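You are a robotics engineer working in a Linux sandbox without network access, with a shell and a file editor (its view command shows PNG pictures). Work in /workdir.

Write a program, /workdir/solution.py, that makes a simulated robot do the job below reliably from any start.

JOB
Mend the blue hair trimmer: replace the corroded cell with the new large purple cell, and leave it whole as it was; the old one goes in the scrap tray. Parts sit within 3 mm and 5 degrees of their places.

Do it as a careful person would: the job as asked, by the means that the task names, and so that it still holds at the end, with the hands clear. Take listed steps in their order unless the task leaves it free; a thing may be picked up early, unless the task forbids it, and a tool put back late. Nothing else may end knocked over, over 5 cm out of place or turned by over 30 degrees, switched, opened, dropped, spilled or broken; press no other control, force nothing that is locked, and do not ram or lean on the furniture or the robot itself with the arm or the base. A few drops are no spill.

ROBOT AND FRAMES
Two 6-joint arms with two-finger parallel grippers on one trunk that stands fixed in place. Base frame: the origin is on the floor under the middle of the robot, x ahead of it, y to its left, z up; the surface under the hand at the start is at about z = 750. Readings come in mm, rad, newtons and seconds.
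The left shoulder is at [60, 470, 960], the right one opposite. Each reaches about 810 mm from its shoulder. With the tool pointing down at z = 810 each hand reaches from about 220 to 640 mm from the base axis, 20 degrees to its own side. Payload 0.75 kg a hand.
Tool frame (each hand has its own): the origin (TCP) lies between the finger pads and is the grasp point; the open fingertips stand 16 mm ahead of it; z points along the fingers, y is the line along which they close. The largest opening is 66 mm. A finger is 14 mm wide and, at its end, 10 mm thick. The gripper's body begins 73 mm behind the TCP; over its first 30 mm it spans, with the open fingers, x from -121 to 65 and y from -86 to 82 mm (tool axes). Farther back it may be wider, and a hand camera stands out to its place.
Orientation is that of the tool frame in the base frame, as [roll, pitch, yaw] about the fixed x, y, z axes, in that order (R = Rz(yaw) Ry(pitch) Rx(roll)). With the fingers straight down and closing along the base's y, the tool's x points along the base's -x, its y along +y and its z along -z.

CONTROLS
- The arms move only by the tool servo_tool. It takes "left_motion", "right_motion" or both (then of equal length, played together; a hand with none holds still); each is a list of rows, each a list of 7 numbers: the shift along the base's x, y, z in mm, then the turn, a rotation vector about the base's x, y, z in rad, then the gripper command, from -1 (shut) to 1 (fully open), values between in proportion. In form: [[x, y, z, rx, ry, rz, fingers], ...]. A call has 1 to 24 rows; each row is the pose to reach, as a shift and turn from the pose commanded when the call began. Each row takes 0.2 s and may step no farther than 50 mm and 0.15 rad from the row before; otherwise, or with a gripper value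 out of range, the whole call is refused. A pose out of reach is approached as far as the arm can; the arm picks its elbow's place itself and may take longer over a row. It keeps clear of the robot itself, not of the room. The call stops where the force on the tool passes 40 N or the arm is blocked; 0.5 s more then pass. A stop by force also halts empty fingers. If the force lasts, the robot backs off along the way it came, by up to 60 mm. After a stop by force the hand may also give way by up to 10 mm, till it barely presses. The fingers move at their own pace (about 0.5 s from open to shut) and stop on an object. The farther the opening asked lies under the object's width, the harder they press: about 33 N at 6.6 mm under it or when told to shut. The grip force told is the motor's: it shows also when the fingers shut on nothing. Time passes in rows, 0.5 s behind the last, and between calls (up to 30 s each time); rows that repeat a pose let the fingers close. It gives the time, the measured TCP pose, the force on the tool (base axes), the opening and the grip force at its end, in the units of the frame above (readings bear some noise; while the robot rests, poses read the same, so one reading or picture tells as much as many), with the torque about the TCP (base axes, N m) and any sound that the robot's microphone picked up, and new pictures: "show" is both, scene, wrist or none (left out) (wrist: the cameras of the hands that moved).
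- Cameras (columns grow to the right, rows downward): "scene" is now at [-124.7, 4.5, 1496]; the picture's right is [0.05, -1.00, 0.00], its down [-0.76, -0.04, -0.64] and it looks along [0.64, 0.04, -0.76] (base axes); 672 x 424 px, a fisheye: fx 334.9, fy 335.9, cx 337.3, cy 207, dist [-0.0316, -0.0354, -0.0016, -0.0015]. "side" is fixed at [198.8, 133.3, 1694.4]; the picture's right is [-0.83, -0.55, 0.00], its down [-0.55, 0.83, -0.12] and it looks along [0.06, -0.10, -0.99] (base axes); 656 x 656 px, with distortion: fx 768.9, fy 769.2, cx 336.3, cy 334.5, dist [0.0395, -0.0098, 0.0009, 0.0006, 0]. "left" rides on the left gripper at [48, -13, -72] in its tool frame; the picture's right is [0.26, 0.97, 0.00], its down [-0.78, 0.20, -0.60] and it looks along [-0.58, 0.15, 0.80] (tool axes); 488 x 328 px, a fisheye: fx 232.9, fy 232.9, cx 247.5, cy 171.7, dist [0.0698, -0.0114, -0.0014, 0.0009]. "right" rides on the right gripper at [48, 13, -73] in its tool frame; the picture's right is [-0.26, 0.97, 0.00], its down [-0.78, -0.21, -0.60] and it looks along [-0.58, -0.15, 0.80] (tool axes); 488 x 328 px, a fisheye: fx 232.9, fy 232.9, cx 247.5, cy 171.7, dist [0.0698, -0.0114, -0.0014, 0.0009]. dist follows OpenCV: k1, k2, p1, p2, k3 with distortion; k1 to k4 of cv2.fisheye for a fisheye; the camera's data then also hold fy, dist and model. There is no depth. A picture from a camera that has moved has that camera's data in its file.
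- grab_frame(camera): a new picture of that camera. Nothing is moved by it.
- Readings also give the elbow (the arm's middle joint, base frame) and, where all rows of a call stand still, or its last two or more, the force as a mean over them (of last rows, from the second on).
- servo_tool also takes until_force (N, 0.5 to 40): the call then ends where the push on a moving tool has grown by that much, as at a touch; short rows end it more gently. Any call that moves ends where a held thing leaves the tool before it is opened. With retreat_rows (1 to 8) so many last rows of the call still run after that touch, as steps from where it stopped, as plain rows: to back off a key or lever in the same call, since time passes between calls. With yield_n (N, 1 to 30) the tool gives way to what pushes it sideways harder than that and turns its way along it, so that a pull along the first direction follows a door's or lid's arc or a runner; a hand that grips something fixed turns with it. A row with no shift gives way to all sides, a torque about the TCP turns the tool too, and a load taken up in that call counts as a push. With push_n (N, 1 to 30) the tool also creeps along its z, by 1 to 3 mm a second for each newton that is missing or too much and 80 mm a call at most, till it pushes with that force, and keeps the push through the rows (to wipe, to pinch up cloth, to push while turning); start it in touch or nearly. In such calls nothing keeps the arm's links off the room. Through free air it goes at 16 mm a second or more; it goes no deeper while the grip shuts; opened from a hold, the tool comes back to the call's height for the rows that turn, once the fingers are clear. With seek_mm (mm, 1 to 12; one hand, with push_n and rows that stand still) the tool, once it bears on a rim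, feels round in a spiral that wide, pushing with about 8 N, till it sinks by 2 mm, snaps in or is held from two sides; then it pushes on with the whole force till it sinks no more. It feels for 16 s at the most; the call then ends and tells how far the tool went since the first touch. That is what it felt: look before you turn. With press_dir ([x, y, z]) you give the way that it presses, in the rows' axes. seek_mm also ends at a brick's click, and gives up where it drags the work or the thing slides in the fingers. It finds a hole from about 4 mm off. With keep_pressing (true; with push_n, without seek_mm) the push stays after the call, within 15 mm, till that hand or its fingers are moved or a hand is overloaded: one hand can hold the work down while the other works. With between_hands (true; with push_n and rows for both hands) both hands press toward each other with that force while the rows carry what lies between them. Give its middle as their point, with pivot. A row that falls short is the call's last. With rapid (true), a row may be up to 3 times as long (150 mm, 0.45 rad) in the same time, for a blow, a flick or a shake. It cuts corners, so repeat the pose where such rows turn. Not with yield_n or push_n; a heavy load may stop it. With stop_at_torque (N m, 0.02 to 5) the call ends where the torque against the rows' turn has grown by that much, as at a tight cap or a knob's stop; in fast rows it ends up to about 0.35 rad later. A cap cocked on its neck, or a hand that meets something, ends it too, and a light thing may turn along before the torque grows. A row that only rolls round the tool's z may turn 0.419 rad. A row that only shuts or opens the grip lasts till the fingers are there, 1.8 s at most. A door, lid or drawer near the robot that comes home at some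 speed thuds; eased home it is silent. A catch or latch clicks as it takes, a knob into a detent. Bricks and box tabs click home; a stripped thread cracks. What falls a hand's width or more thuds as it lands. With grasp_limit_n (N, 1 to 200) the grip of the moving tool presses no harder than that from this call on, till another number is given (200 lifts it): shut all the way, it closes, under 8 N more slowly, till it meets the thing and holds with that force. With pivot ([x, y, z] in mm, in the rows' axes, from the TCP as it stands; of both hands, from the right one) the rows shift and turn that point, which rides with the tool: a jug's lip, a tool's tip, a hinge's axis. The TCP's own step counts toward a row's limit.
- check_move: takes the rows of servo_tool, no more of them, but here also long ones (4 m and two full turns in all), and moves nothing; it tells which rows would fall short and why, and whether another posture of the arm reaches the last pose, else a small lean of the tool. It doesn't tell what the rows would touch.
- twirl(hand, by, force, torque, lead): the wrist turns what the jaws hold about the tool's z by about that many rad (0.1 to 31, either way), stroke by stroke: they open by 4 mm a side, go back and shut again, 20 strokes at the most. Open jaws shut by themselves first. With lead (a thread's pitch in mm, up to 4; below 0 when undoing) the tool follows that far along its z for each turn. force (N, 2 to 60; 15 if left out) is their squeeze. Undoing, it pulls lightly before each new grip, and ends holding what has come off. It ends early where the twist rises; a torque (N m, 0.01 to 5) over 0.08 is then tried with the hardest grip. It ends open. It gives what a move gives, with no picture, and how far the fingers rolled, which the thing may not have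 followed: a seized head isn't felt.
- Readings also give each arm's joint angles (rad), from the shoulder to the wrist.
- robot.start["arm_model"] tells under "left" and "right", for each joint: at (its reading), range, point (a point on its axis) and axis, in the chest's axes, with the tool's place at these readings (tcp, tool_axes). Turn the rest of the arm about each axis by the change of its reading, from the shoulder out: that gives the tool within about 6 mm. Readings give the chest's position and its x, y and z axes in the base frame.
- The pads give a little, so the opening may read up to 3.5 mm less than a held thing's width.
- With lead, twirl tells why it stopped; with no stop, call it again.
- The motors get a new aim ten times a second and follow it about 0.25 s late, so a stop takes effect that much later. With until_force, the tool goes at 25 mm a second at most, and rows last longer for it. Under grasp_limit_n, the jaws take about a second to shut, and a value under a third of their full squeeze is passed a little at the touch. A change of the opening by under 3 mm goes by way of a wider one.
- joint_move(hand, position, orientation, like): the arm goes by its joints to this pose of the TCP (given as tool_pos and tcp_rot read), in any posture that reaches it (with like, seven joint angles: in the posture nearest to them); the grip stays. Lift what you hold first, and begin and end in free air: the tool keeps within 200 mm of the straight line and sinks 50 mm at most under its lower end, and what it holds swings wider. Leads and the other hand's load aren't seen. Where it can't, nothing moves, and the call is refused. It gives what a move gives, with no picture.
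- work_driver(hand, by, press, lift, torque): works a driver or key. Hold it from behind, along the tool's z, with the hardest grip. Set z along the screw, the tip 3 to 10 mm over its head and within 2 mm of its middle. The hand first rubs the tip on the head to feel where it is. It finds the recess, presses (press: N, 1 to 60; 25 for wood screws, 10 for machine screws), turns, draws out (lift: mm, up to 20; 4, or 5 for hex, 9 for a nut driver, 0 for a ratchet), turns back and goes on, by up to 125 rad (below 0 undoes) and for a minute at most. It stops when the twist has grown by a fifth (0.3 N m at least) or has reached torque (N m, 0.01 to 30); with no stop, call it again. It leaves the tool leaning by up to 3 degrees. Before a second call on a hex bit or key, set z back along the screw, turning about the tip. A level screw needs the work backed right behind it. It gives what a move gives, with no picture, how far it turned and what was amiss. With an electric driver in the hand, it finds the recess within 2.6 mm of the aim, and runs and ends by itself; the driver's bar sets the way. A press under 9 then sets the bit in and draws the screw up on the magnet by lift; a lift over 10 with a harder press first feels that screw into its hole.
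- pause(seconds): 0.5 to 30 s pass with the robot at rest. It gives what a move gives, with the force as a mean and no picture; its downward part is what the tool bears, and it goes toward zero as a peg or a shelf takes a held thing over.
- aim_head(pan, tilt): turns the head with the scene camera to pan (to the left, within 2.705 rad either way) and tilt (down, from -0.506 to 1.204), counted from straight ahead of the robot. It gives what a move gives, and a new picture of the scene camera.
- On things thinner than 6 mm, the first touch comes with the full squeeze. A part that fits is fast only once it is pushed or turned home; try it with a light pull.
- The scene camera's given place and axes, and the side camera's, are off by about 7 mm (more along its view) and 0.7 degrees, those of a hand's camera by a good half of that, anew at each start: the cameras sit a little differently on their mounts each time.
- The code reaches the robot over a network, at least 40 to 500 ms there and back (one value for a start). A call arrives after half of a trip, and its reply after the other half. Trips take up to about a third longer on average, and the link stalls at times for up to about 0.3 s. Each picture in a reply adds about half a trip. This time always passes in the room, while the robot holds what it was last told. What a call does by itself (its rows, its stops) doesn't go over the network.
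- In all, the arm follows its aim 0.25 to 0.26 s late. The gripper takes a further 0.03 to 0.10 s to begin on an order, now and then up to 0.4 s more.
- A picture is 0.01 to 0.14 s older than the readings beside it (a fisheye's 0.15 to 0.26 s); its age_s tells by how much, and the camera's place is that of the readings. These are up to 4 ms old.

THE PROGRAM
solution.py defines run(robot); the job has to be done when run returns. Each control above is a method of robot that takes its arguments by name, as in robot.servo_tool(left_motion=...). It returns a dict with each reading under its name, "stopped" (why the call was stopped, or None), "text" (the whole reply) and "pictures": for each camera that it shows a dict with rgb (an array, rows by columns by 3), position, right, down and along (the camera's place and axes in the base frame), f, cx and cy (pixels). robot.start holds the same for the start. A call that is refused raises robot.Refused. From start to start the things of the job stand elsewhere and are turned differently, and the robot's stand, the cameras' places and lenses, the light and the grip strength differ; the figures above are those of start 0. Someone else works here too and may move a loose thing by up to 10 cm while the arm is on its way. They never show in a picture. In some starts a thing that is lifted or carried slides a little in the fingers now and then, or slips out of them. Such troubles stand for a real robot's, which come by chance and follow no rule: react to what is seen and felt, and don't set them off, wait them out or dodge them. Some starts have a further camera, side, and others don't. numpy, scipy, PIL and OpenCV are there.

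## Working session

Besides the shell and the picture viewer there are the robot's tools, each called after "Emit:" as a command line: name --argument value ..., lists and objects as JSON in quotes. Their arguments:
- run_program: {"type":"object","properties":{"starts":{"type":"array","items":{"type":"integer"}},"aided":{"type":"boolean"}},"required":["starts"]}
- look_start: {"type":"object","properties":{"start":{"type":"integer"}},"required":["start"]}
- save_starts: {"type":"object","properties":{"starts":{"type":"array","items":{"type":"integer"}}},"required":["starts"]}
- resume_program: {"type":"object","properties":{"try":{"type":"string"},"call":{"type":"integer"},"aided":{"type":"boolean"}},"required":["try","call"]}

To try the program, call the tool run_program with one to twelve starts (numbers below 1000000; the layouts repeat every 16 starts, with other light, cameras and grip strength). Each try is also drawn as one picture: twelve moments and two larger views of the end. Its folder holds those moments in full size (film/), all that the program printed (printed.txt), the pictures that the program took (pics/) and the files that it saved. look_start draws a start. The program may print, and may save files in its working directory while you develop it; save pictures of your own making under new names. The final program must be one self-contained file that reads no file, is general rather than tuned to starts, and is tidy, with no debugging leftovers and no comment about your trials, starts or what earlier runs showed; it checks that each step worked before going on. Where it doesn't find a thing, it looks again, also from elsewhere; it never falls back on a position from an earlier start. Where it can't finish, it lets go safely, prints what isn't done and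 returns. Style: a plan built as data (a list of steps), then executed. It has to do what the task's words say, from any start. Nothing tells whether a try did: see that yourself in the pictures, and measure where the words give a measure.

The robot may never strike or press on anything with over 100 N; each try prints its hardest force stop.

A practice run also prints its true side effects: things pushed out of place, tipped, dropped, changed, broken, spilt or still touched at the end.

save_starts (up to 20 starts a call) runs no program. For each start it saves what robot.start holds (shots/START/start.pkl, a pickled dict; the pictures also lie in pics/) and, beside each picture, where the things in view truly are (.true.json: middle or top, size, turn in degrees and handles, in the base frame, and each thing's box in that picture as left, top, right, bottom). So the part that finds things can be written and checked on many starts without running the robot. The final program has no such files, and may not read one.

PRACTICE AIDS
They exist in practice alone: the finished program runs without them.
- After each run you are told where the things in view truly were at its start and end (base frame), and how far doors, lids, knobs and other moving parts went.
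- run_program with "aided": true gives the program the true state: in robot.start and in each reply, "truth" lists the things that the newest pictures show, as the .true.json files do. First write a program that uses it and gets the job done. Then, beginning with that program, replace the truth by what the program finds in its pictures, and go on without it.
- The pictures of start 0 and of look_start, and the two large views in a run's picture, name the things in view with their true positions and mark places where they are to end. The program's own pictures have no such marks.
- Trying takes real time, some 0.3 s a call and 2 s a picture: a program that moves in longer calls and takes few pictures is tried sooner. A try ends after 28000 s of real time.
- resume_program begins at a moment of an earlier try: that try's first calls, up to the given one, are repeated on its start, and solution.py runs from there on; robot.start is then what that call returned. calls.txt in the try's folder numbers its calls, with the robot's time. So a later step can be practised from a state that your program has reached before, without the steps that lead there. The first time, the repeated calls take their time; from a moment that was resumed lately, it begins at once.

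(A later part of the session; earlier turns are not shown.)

View /workdir/v/m.png

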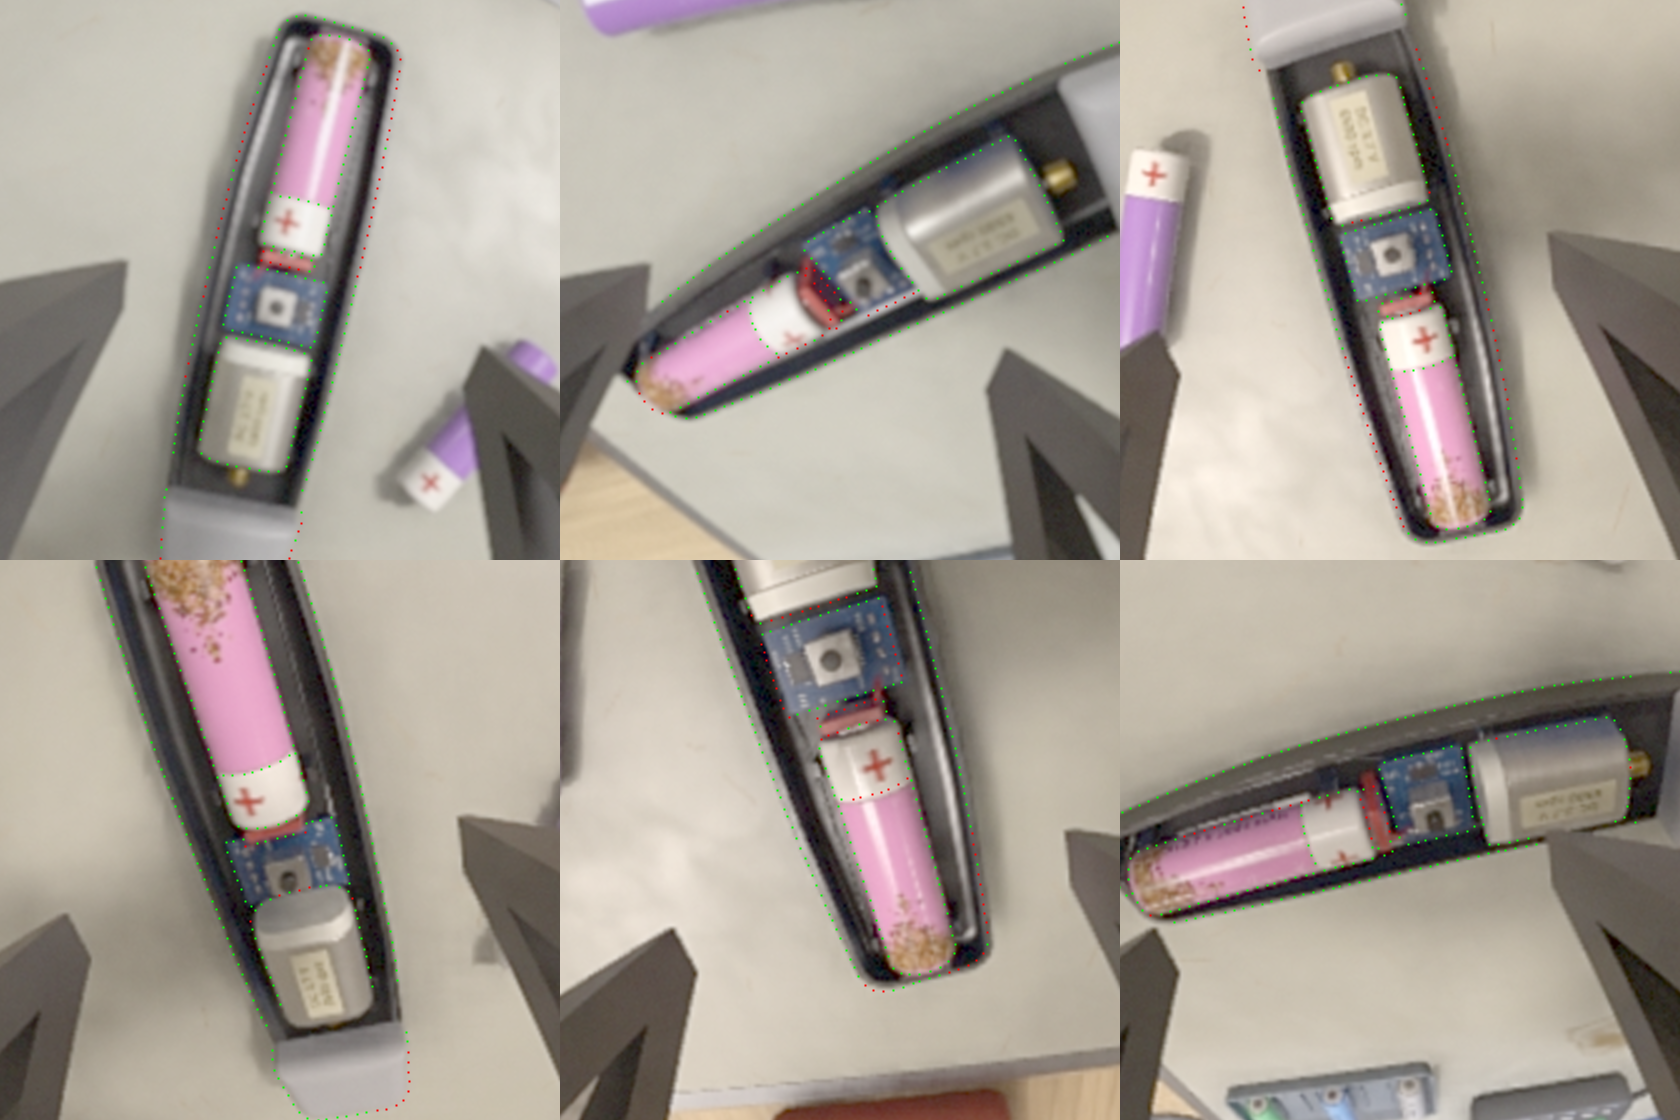

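```bash
cd /workdir && ls && ls runs | tail -5 && cat src/a_geometry.py src/c_camera.py
```

```text
__pycache__
cal.py
cams.pkl
data.py
dev.py
kin.py
lib.py
mont.py
opar.pkl
opar2.pkl
par.pkl
par2.pkl
pics
runs
seen.pkl
shots
shp.py
solution.py
src
start0
t1.py
t10.py
t11.py
t2.py
t3.py
t4.py
t5.py
t6.py
t7.py
t8.py
t9.py
tools_list.py
v
012_start8
012_start9
013_start13
014_start13
015_start13
import math
from collections import namedtuple

import cv2
import numpy as np
from scipy import linalg, ndimage
from scipy.spatial.transform import Rotation

# ---------------------------------------------------------------- geometry

BENCH_Z = 750.0
UP = np.array([0.0, 0.0, 1.0])
TOOL_DOWN = np.diag([-1.0, 1.0, -1.0])


class Failure(Exception):
    """A step can't be done."""


def rotation(vector):
    return Rotation.from_rotvec(np.asarray(vector, float)).as_matrix()


def rotation_vector(matrix):
    return Rotation.from_matrix(matrix).as_rotvec()


def wrap(angle):
    return (angle + math.pi) % (2 * math.pi) - math.pi


def pose(position=(0, 0, 0), axes=None):
    result = np.eye(4)
    result[:3, 3] = position
    if axes is not None:
        result[:3, :3] = axes
    return result


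def flat_pose(x, y, yaw, z=BENCH_Z):
    return pose((x, y, z), rotation(UP * yaw))


def tool_pose(position, heading, lean=0.0):
    """Fingers down, camera looking toward `heading`; a positive lean moves the wrist that way."""
    return pose(position, rotation(UP * heading) @ rotation((0, lean, 0)) @ TOOL_DOWN)


def inverse(frame):
    return pose(-frame[:3, :3].T @ frame[:3, 3], frame[:3, :3].T)


def transform(frame, points):
    return np.asarray(points, float) @ frame[:3, :3].T + frame[:3, 3]


def shifted(frame, shift):
    return pose(frame[:3, 3] + shift, frame[:3, :3])


def yaw_of(frame):
    return math.atan2(frame[1, 0], frame[0, 0])


def difference(start, end):
    """Shift and rotation vector that lead from one pose to the other, in the outer frame."""
    return np.r_[end[:3, 3] - start[:3, 3], rotation_vector(end[:3, :3] @ start[:3, :3].T)]


def moved(frame, change):
    return pose(frame[:3, 3] + change[:3], rotation(change[3:]) @ frame[:3, :3])


def norm(vector):
    return float(np.linalg.norm(vector))


class Kinematics:
    """Closed-form model of one arm: base yaw, shoulder, elbow, forearm roll, wrist, tool roll."""

    def __init__(self, start, hand):
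        model = start["arm_model"][hand]
        points = np.array(model["point"]) + start["chest position"]
        tcp = np.array(model["tcp"]) + start["chest position"]
        self.shoulder = points[1]
        self.upper = norm(points[3] - points[1])
        self.fore = norm(points[5] - points[3])
        self.hand = norm(tcp - points[5])

    def forward(self, q):
        turn = rotation(UP * q[0])
        upper = turn @ rotation((0, q[1], 0))
        fore = upper @ rotation((0, q[2], 0))
        axes = fore @ Rotation.from_euler("ZYZ", q[3:]).as_matrix()
        return pose(self.shoulder + self.upper * upper[:, 2] + self.fore * fore[:, 2]
                    + self.hand * axes[:, 2], axes)

    def joints(self, frame):
        """Joint angles for a tool pose, or None if it is too far away."""
        x, y, z = frame[:3, 3] - self.hand * frame[:3, 2] - self.shoulder
        cosine = (x * x + y * y + z * z - self.upper ** 2 - self.fore ** 2) / (2 * self.upper * self.fore)
        if abs(cosine) >= 1:
            return None
        elbow = math.acos(cosine)
        shoulder = math.atan2(math.hypot(x, y), z) - math.atan2(
            self.fore * math.sin(elbow), self.upper + self.fore * cosine)
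        yaw = math.atan2(y, x)
        wrist = (rotation(UP * yaw) @ rotation((0, shoulder + elbow, 0))).T @ frame[:3, :3]
        return np.array([yaw, shoulder, elbow, math.atan2(wrist[1, 2], wrist[0, 2]),
                         math.acos(np.clip(wrist[2, 2], -1, 1)), math.atan2(wrist[2, 1], -wrist[2, 0])])

    def torques(self, q, force):
        """Joint torques (N m) with which the tool exerts a force (N)."""
        here = self.forward(q)[:3, 3]
        return np.array([(self.forward(q + 1e-4 * axis)[:3, 3] - here) @ force for axis in np.eye(6)]) * 10

    def margin(self, frame):
        """How far (rad) a pose keeps from joint limits and singular postures; below 0 it is unusable."""
        q = self.joints(frame)
        if q is None:
            return -1.0
        return min(1.38 - q[1], q[2] - 0.25, 2.6 - q[2], 1.9 - abs(q[3]), q[4] - 0.25, 2.12 - q[4],
                   2.97 - abs(q[5]))


# ---------------------------------------------------------------- cameras

class View:
    """A picture with its lens model and the camera's pose as the robot reads it."""

    def __init__(self, picture):
        self.rgb = picture["rgb"].astype(np.float32)
        self.tone = np.sqrt(self.rgb + 4)
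        axes = np.array([picture["right"], picture["down"], picture["along"]], float).T
        self.pose = pose(picture["position"], Rotation.from_matrix(axes).as_matrix())
        self.focal = np.array([picture["f"], picture.get("fy", picture["f"])], float)
        self.centre = np.array([picture["cx"], picture["cy"]], float)
        self.dist = np.r_[np.array(picture.get("dist", ()), float), np.zeros(5)][:5]
        self.fisheye = picture.get("model") == "fisheye"

    def project(self, points):
        """Pixels of points given in the camera's frame."""
        x, y, z = np.moveaxis(points, -1, 0)
        k = self.dist
        if self.fisheye:
            radius = np.hypot(x, y) + 1e-9
            angle = np.minimum(np.arctan2(radius, z), 1.45)
            a = angle * angle
            scale = angle * (1 + a * (k[0] + a * (k[1] + a * (k[2] + a * k[3])))) / radius
            u, v = x * scale, y * scale
        else:
            x, y = x / np.maximum(z, 1), y / np.maximum(z, 1)
            a = np.minimum(x * x + y * y, 1.5)
            scale = 1 + a * (k[0] + a * (k[1] + a * k[4]))
            u = x * scale + 2 * k[2] * x * y + k[3] * (a + 2 * x * x)
            v = y * scale + k[2] * (a + 2 * y * y) + 2 * k[3] * x * y
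        return np.stack([u, v], -1) * self.focal + self.centre

    def sample(self, image, pixels, outside=0):
        """Values of an image at a 2-D array of pixel positions."""
        return cv2.remap(image, pixels.astype(np.float32), None, cv2.INTER_LINEAR,
                         borderMode=cv2.BORDER_CONSTANT, borderValue=(outside,) * 3)
```

```bash
cd /workdir && cat src/d_fit.py src/e_shapes.py
```

```text
# ---------------------------------------------------------------- fitting shapes to pictures

def unit(vectors):
    return vectors / (np.linalg.norm(vectors, axis=-1, keepdims=True) + 1e-12)


def densify(line, spacing=1.0):
    along = np.r_[0, np.cumsum(np.linalg.norm(np.diff(line[:, :3], axis=0), axis=1))]
    places = np.linspace(0, along[-1], int(along[-1] / spacing) + 2)
    return np.stack([np.interp(places, along, column) for column in line.T], 1)


class Solid:
    """A convex part. Its outline is an edge, across which the colour changes by `tint` going in."""

    def __init__(self, points, tint=None, behind=()):
        self.points, self.tint, self.behind = np.asarray(points, float), tint, behind

    def curve(self, seen):
        rays = unit(transform(seen, self.points))
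        axis = unit(unit(rays.min(0) + rays.max(0)) + unit(rays.mean(0)))
        side = unit(np.cross(axis, (0.3, 0.9, -0.3)))
        flat = rays @ np.stack([side, np.cross(axis, side)], 1) / np.maximum(rays @ axis, 0.02)[:, None]
        order = cv2.convexHull(flat.astype(np.float32), returnPoints=False)[:, 0]
        points = densify(self.points[np.r_[order, order[0]]])
        return points, np.ones(len(points), bool)

    def mask(self, view, seen):
        image = np.zeros(view.rgb.shape[:2], np.uint8)
        pixels = view.project(transform(seen, self.curve(seen)[0]))
        return cv2.fillPoly(image, [np.round(pixels).astype(np.int32)], 1)


class Seam:
    """A line on a surface; seen from outside, the colour to its right differs by `tint`."""

    def __init__(self, points, normals, tint, behind=()):
        line = densify(np.hstack([points, np.broadcast_to(normals, np.shape(points))]))
        self.points, self.normals, self.tint, self.behind = line[:, :3], unit(line[:, 3:]), tint, behind

    def curve(self, seen):
        toward_camera = unit(inverse(seen)[:3, 3] - self.points)
        return self.points, (toward_camera * self.normals).sum(1) > 0.25


def edge_points(view, features, seen, hidden):
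    """Points about 4 pixels apart on the visible edges: 3-D places, image normals, tints."""
    height, width = hidden.shape
    found = []
    for feature in features:
        points, visible = feature.curve(seen)
        pixels = view.project(transform(seen, points))
        steps = np.gradient(pixels, axis=0)
        along = np.cumsum(np.linalg.norm(steps, axis=1))
        visible = visible & (np.diff(along // 4, prepend=0) > 0)
        blocked = hidden
        for solid in feature.behind:
            blocked = blocked | cv2.dilate(solid.mask(view, seen), np.ones((3, 3)))
        column, row = np.round(pixels).astype(int).T
        visible &= (column > 2) & (column < width - 3) & (row > 2) & (row < height - 3)
        visible[visible] = blocked[row[visible], column[visible]] == 0
        normals = unit(steps[visible]) @ np.array([[0, 1], [-1, 0]])
        tints = np.tile(feature.tint if feature.tint is not None else (0, 0, 0), (visible.sum(), 1))
        found.append(np.hstack([points[visible], normals, tints]))
    found = np.vstack(found)
    return found[:, :3], found[:, 3:5], found[:, 5:]


def match_edges(view, pixels, normals, tints, reach):
    """How far along each normal the best edge lies, and how much it counts (0 to 1)."""
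    offsets = np.arange(-reach - 1.5, reach + 1.51, 0.5)
    tangents = normals[:, ::-1] * (1, -1)
    lines = pixels[:, None] + offsets[None, :, None] * normals[:, None]
    colours = sum(view.sample(view.tone, lines + side * tangents[:, None]) for side in (-1.3, 0, 1.3)) / 3
    change = colours[:, 4:] - colours[:, :-4]
    offsets = offsets[2:-2]
    strength = np.where(tints.any(1)[:, None], np.einsum("nkc,nc->nk", change, tints),
                        np.linalg.norm(change, axis=2) / 1.7)
    before, middle, after = strength[:, :-2], strength[:, 1:-1], strength[:, 2:]
    peaks = (middle > before) & (middle >= after) & (middle > 0)
    merit = peaks * np.sqrt(np.abs(middle)) * np.exp(-0.5 * (offsets[1:-1] / (0.7 * reach)) ** 2)
    rows, best = np.arange(len(pixels)), merit.argmax(1)
    before, middle, after = before[rows, best], middle[rows, best], after[rows, best]
    fraction = 0.5 * (before - after) / np.minimum(before - 2 * middle + after, -1e-6)
    weights = peaks[rows, best] * np.clip((middle - 0.25) / 0.9, 0, 1)
    return offsets[1:-1][best] + 0.5 * np.clip(fraction, -1, 1), weights


Fit = namedtuple("Fit", "seen share count information")


def fit(view, features, guess, spread, hidden, reaches=(7, 5, 4, 3, 3, 2.5)):
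    """Refine a thing's pose in the camera's frame.

    `spread` is how uncertain the guess is: three shifts and three turns in the thing's own axes.
    Gives the pose, the share and number of its edges that were found, and what they tell of it.
    """
    seen = guess
    stiffness = np.diag(1 / np.asarray(spread, float) ** 2)
    for reach in reaches:
        points, normals, tints = edge_points(view, features, seen, hidden)
        if len(points) < 10:
            return Fit(guess, 0.0, 0, None)
        pixels = view.project(transform(seen, points))
        offsets, weights = match_edges(view, pixels, normals, tints, reach)
        slopes = np.stack([((view.project(transform(seen, points + 0.1 * axis)) - pixels) * normals).sum(1)
                           for axis in np.eye(3)], 1) / 0.1
        jacobian = np.hstack([slopes, np.cross(points, slopes)])
        pull = difference(np.eye(4), inverse(seen) @ guess)
        step = np.zeros(6)
        for scale in np.array([0.6, 0.4, 0.3, 0.25, 0.25]) * reach:
            misses = offsets - jacobian @ step
            trust = weights / (1 + (misses / scale) ** 2) ** 2 / max(1.0, scale) ** 2
            step = np.linalg.solve(jacobian.T * trust @ jacobian + stiffness,
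                                   jacobian.T * trust @ offsets + stiffness @ pull)
        seen = seen @ moved(np.eye(4), step)
    good = (weights > 0.2) & (np.abs(offsets - jacobian @ step) < 1.2)
    return Fit(seen, float(good.mean()), int(good.sum()), jacobian.T * trust @ jacobian)


def best_fit(view, features, guess, spread, hidden, shifts, yaws=(0.0,), tries=3):
    """Like `fit`, but first looks for the thing at these shifts and yaws from the guess."""
    points, normals, tints = edge_points(view, features, guess, hidden)
    tinted = np.flatnonzero(tints.any(1))
    if len(tinted) < 12:
        return Fit(guess, 0.0, 0, None)
    chosen = tinted[::max(1, len(tinted) // 60)]
    points, normals, tints = points[chosen], normals[chosen], tints[chosen]
    contrast = []
    for yaw in yaws:
        pixels = view.project(transform(guess, points @ rotation(UP * yaw).T + shifts[:, None]))
        change = view.sample(view.tone, pixels + 3 * normals) - view.sample(view.tone, pixels - 3 * normals)
        contrast.append(np.clip((change * tints).sum(2), -1, 2).mean(1))
    contrast = np.array(contrast)
    results = []
    for _ in range(tries):
        turn, place = np.unravel_index(contrast.argmax(), contrast.shape)
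        contrast[:, np.linalg.norm(shifts - shifts[place], axis=1) < 4] = -9
        results.append(fit(view, features, guess @ pose(shifts[place], rotation(UP * yaws[turn])), spread, hidden))
        if results[-1].share > 0.82:
            break
    return max(results, key=lambda result: result.share)


def lattice(*reaches, step=2.0):
    """A grid of shifts about zero."""
    axes = [np.arange(-(reach // step), reach // step + 1) * step for reach in reaches]
    return np.stack(np.meshgrid(*axes), -1).reshape(-1, 3)


# ---------------------------------------------------------------- shapes (mm)

DARKER = (-0.33, -0.33, -0.33)
LESS_RED = (-0.7, -0.3, 0.0)
MORE_RED = (0.7, 0.3, 0.0)


def finger_edges(width):
    """The fingertips' outline as the hand's camera sees it, in the tool frame."""
    edges = []
    for side in (1, -1):
        line = np.array([(14.8, 16.3, -15), (8.9, 0.5, 17), (-1.5, 0.5, 15.8), (-19.9, 5.6, -35)])
        line = ((line + (0, width / 2, 0)) * (1, side, 1))[::-side]
        for start, end in zip(line, line[1:]):
            trim = 1.2 * unit(end - start)
            edges.append(Seam([start + trim, end - trim], (0.5, 0, -0.85), DARKER))
    return edges


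def finger_solids(width):
    tip = np.array([(14.8, 16.3, -15), (8.9, 0.5, 17), (-1.5, 0.5, 15.8), (-19.9, 5.6, -35),
                    (-30, 8, -62), (20, 6, -35), (24, 40, -45), (20, 40, -70)])
    return [Solid((tip + (0, width / 2, 0)) * (1, side, 1)) for side in (1, -1)]
```

```bash
cd /workdir && cat src/f_arm.py
```

```text
# ---------------------------------------------------------------- arms

# Joint friction: how far the command leads a joint (rad) when it moves one way or the other.
LEAD_RISING = np.array([0.001, -0.005, 0.001, 0.005, 0.002, 0.001])
LEAD_FALLING = np.array([-0.001, -0.035, -0.014, -0.003, -0.005, -0.001])
JOINT_STIFFNESS = np.array([34.0, 205.0, 175.0, 8.0, 29.0, 8.0])
FULL_OPENING = 66.0
MAX_ROWS = 24


class Arm:
    """One arm and its camera. Poses are true ones: the readings, corrected by what the camera saw."""

    def __init__(self, rig, hand):
        self.rig, self.hand = rig, hand
        self.kinematics = Kinematics(rig.reply, hand)
        self.command = self.read_pose
        self.fingers = 1.0
        self.offset, self.turn = np.zeros(3), np.eye(3)
        self.states = rig.belief.extend(self, [5] * 3 + [0.04] * 3)
        self.last_look = self.read_pose
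        self.given_mount = inverse(self.read_pose) @ View(rig.reply["pictures"][hand]).pose
        self.mount, self.mount_samples = self.given_mount, []

    def reading(self, name):
        return self.rig.reply[f"{self.hand}_{name}"]

    @property
    def read_pose(self):
        return pose(self.reading("tool_pos"), Rotation.from_euler("xyz", self.reading("tcp_rot")).as_matrix())

    @property
    def pose(self):
        read = self.read_pose
        return pose(read[:3, 3] + self.offset, self.turn @ read[:3, :3])

    @property
    def width(self):
        return self.reading("width")

    @property
    def force(self):
        return np.array(self.rig.reply.get(self.hand + "_mean force", self.reading("force")))

    def correct(self, change):
        self.offset, self.turn = self.offset + change[:3], rotation(change[3:]) @ self.turn

    def as_read(self, frame):
        return pose(frame[:3, 3] - self.offset, self.turn.T @ frame[:3, :3])

    def margin(self, frame):
        return self.kinematics.margin(self.as_read(frame))

    def send(self, commands, **options):
        """Play commanded poses; returns False if the robot stopped early."""
        for first in range(0, len(commands), MAX_ROWS):
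            part = commands[first:first + MAX_ROWS]
            rows = [[*map(float, difference(self.command, frame)), self.fingers] for frame in part]
            reply = self.rig.call("servo_tool", **{self.hand + "_motion": rows}, **options)
            self.command = part[-1]
            if reply["stopped"] or "out of reach" in reply["text"]:
                self.command = self.read_pose
                return False
        return True

    def lead(self):
        """How far the command is ahead of each joint now."""
        return self.kinematics.joints(self.command) - self.kinematics.joints(self.read_pose)

    def follow(self, path, rest=1, **options):
        """Pass through poses, commanding each joint ahead by what its friction takes."""
        before = self.kinematics.joints(self.read_pose)
        lead = self.lead()
        commands = []
        for frame in path:
            q = self.kinematics.joints(self.as_read(frame))
            rising, falling = q - before > 0.002, q - before < -0.002
            lead = np.where(rising, LEAD_RISING, np.where(falling, LEAD_FALLING, lead))
            before = np.where(rising | falling, q, before)
            commands.append(self.kinematics.forward(q + lead))
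        return self.send(commands + commands[-1:] * rest, **options)

    def line(self, target, step=20.0, **options):
        """Straight move."""
        start = self.pose
        change = difference(start, target)
        count = max(1, math.ceil(norm(change[:3]) / step), math.ceil(norm(change[3:]) / 0.07))
        return self.follow([moved(start, change * (i + 1) / count) for i in range(count)], **options)

    def swing(self, target, **options):
        """Long move by the joints, never lower than a straight line would be."""
        start = self.pose
        first, last = self.kinematics.joints(start), self.kinematics.joints(target)
        path, before = [], start
        for share in np.linspace(0, 1, 201):
            frame = self.kinematics.forward(first + (last - first) * share)
            raised = shifted(frame, UP * max(start[2, 3] + (target[2, 3] - start[2, 3]) * share - frame[2, 3], 0))
            frame = raised if self.margin(raised) > -0.1 else frame
            change = difference(before, frame)
            if norm(change[:3]) > 22 or norm(change[3:]) > 0.09 or share == 1:
                path.append(frame)
                before = frame
        return self.follow(path, **options)

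    def settle(self, target, tolerance=0.7):
        """Creep onto a pose that is already near: a joint that has stuck short is led a little more."""
        for _ in range(4):
            miss = difference(self.pose, target)
            if norm(miss[:3]) < tolerance and norm(miss[3:]) < tolerance * 0.012:
                return
            q, lead = self.kinematics.joints(self.as_read(target)), self.lead()
            way = q - self.kinematics.joints(self.read_pose)
            lead = np.where(way > 0.001, np.maximum(lead, LEAD_RISING - 0.002),
                            np.where(way < -0.001, np.minimum(lead, LEAD_FALLING + 0.002), lead))
            self.send([self.kinematics.forward(q + lead)] * 2)

    def push(self, force, rows=3):
        """Add to the force (N) that the tool exerts, by winding up each joint by its share."""
        start = self.kinematics.joints(self.command)
        change = self.kinematics.torques(self.kinematics.joints(self.read_pose), force) / JOINT_STIFFNESS
        commands = [self.kinematics.forward(start + change * (i + 1) / rows) for i in range(rows)]
        return self.send(commands + commands[-1:] * 2)

    def grip(self, opening, **options):
        self.fingers = float(np.clip(2 * opening / FULL_OPENING - 1, -1, 1))
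        return self.send([self.command] * 3, **options)

    def jump(self, target):
        """Move by joint_move, which also makes the commanded pose known."""
        self.command = self.as_read(target)
        self.rig.call("joint_move", hand=self.hand, position=self.command[:3, 3].tolist(),
                      orientation=Rotation.from_matrix(self.command[:3, :3]).as_euler("xyz").tolist())

    def measure_held(self, thing, expected, view=None):
        """The pose in the tool frame of a thing that the fingers hold, or None if it isn't there."""
        view = view or self.look()
        result = best_fit(view, thing.features, inverse(self.mount) @ expected,
                          (10, 2, 6, 0.03 * thing.roll, 0.15, 0.03), view.hidden, lattice(12, 2, 6))
        self.rig.note(self, view, thing, result)
        return self.mount @ result.seen if result.share > 0.5 and result.count > 20 else None

    def look(self):
        """A picture from the hand, with the camera's corrected pose and the fingers masked."""
        view = View(self.rig.picture(self.hand))
        view.hidden = np.zeros(view.rgb.shape[:2], np.uint8)
        if self.width > 60 and len(self.mount_samples) < 5:
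            self.measure_mount(view)
        for finger in finger_solids(self.width):
            view.hidden |= cv2.dilate(finger.mask(view, inverse(self.mount)), np.ones((7, 7)))
        view.pose = self.pose @ self.mount
        return view

    def measure_mount(self, view):
        """Where the camera really sits, from where it sees the fingertips."""
        result = best_fit(view, finger_edges(self.width), inverse(self.given_mount),
                          (4, 4, 4, 0.003, 0.003, 0.003), view.hidden, lattice(12, 9, 12, step=1.5))
        if result.share > 0.7:
            self.mount_samples.append(difference(self.given_mount, inverse(result.seen)))
            self.mount = moved(self.given_mount, np.median(self.mount_samples, axis=0))

    def locate(self, thing, reach=20.0, view=None):
        """Find a thing that lies flat near where it was; this also corrects the readings."""
        view = view or self.look()
        belief = self.rig.belief
        belief.drift(self)
        level = belief.tilt_doubt(self) + 0.015
        result = best_fit(view, thing.features, inverse(view.pose) @ thing.pose,
                          (20, 20, 8, level * thing.roll, level, 0.1), view.hidden,
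                          lattice(reach, reach, 0), np.radians([-7, -3.5, 0, 3.5, 7]))
        self.rig.note(self, view, thing, result)
        if result.share < 0.6 or result.count < 25:
            return False
        belief.update(self, thing, view.pose @ result.seen, result.information)
        return True


class Thing:
    def __init__(self, belief, name, features, roll=1.0):
        self.belief, self.name, self.features, self.roll = belief, name, features, roll
        self.states = belief.extend(self, (100, 100, 1))
        self.pose = None

    def correct(self, change):
        if self.pose is not None:
            self.pose = moved(self.pose, np.array([change[0], change[1], 0, 0, 0, change[2]]))

    def put(self, frame, doubt=15.0):
        """Take the thing to lie at a pose, give or take so many mm."""
        self.pose = frame
        self.belief.forget(self.states, (doubt, doubt, doubt * 0.004))


class Belief:
    """Kalman filter over the errors of the arms' readings and the places of things on the bench."""

    def __init__(self):
        self.covariance = np.zeros((0, 0))
        self.owners = []

    def extend(self, owner, spread):
        self.owners.append(owner)
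        first = len(self.covariance)
        self.covariance = linalg.block_diag(self.covariance, np.diag(np.square(spread)))
        return np.arange(first, first + len(spread))

    def forget(self, states, spread):
        self.covariance[states, :] = self.covariance[:, states] = 0
        self.loosen(states, spread)

    def loosen(self, states, spread):
        self.covariance[states, states] += np.square(spread)

    def tilt_doubt(self, arm):
        return math.sqrt(self.covariance[arm.states[3:5], arm.states[3:5]].max())

    def drift(self, arm):
        """The errors change with the arm's posture."""
        change = difference(arm.last_look, arm.read_pose)
        way, angle = norm(change[:3]), min(norm(change[3:]), 1.5)
        self.loosen(arm.states, [0.3 + 0.008 * way + 5 * angle] * 3 + [0.002 + 4e-5 * way + 0.025 * angle] * 3)
        arm.last_look = arm.read_pose

    def update(self, arm, thing, found, information):
        axes = linalg.block_diag(found[:3, :3], found[:3, :3])
        noise = axes @ np.linalg.inv(information / 2 + np.diag([1e-4] * 3 + [1.0] * 3)) @ axes.T
        noise += np.diag(np.square([0.2] * 3 + [0.004] * 3))
        slopes = np.zeros((6, len(self.covariance)))
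        slopes[:, arm.states] = -np.eye(6)
        slopes[:3, arm.states[3:]] = np.cross(np.eye(3), found[:3, 3] - arm.pose[:3, 3])
        slopes[[0, 1, 5], thing.states] = 1
        miss = difference(thing.pose, found)
        for states, spread in ((thing.states, (10, 10, 0.1)), (arm.states, [5] * 3 + [0.03] * 3), (None, None)):
            weight = np.linalg.inv(slopes @ self.covariance @ slopes.T + noise)
            if states is None or miss @ weight @ miss < 14:
                break
            self.loosen(states, spread)
        gain = self.covariance @ slopes.T @ weight
        self.covariance -= gain @ slopes @ self.covariance
        self.covariance = (self.covariance + self.covariance.T) / 2
        change = gain @ miss
        for owner in self.owners:
            owner.correct(change[owner.states])


class Rig:
    """The robot and its latest readings."""

    def __init__(self, robot):
        self.robot = robot
        self.reply = robot.start
        self.belief = Belief()
        self.left, self.right = Arm(self, "left"), Arm(self, "right")

    def call(self, name, **arguments):
        self.reply = getattr(self.robot, name)(**arguments)
        return self.reply

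    def picture(self, camera):
        return self.robot.grab_frame(camera=camera)["pictures"][camera]

    def note(self, *details):
        pass
```

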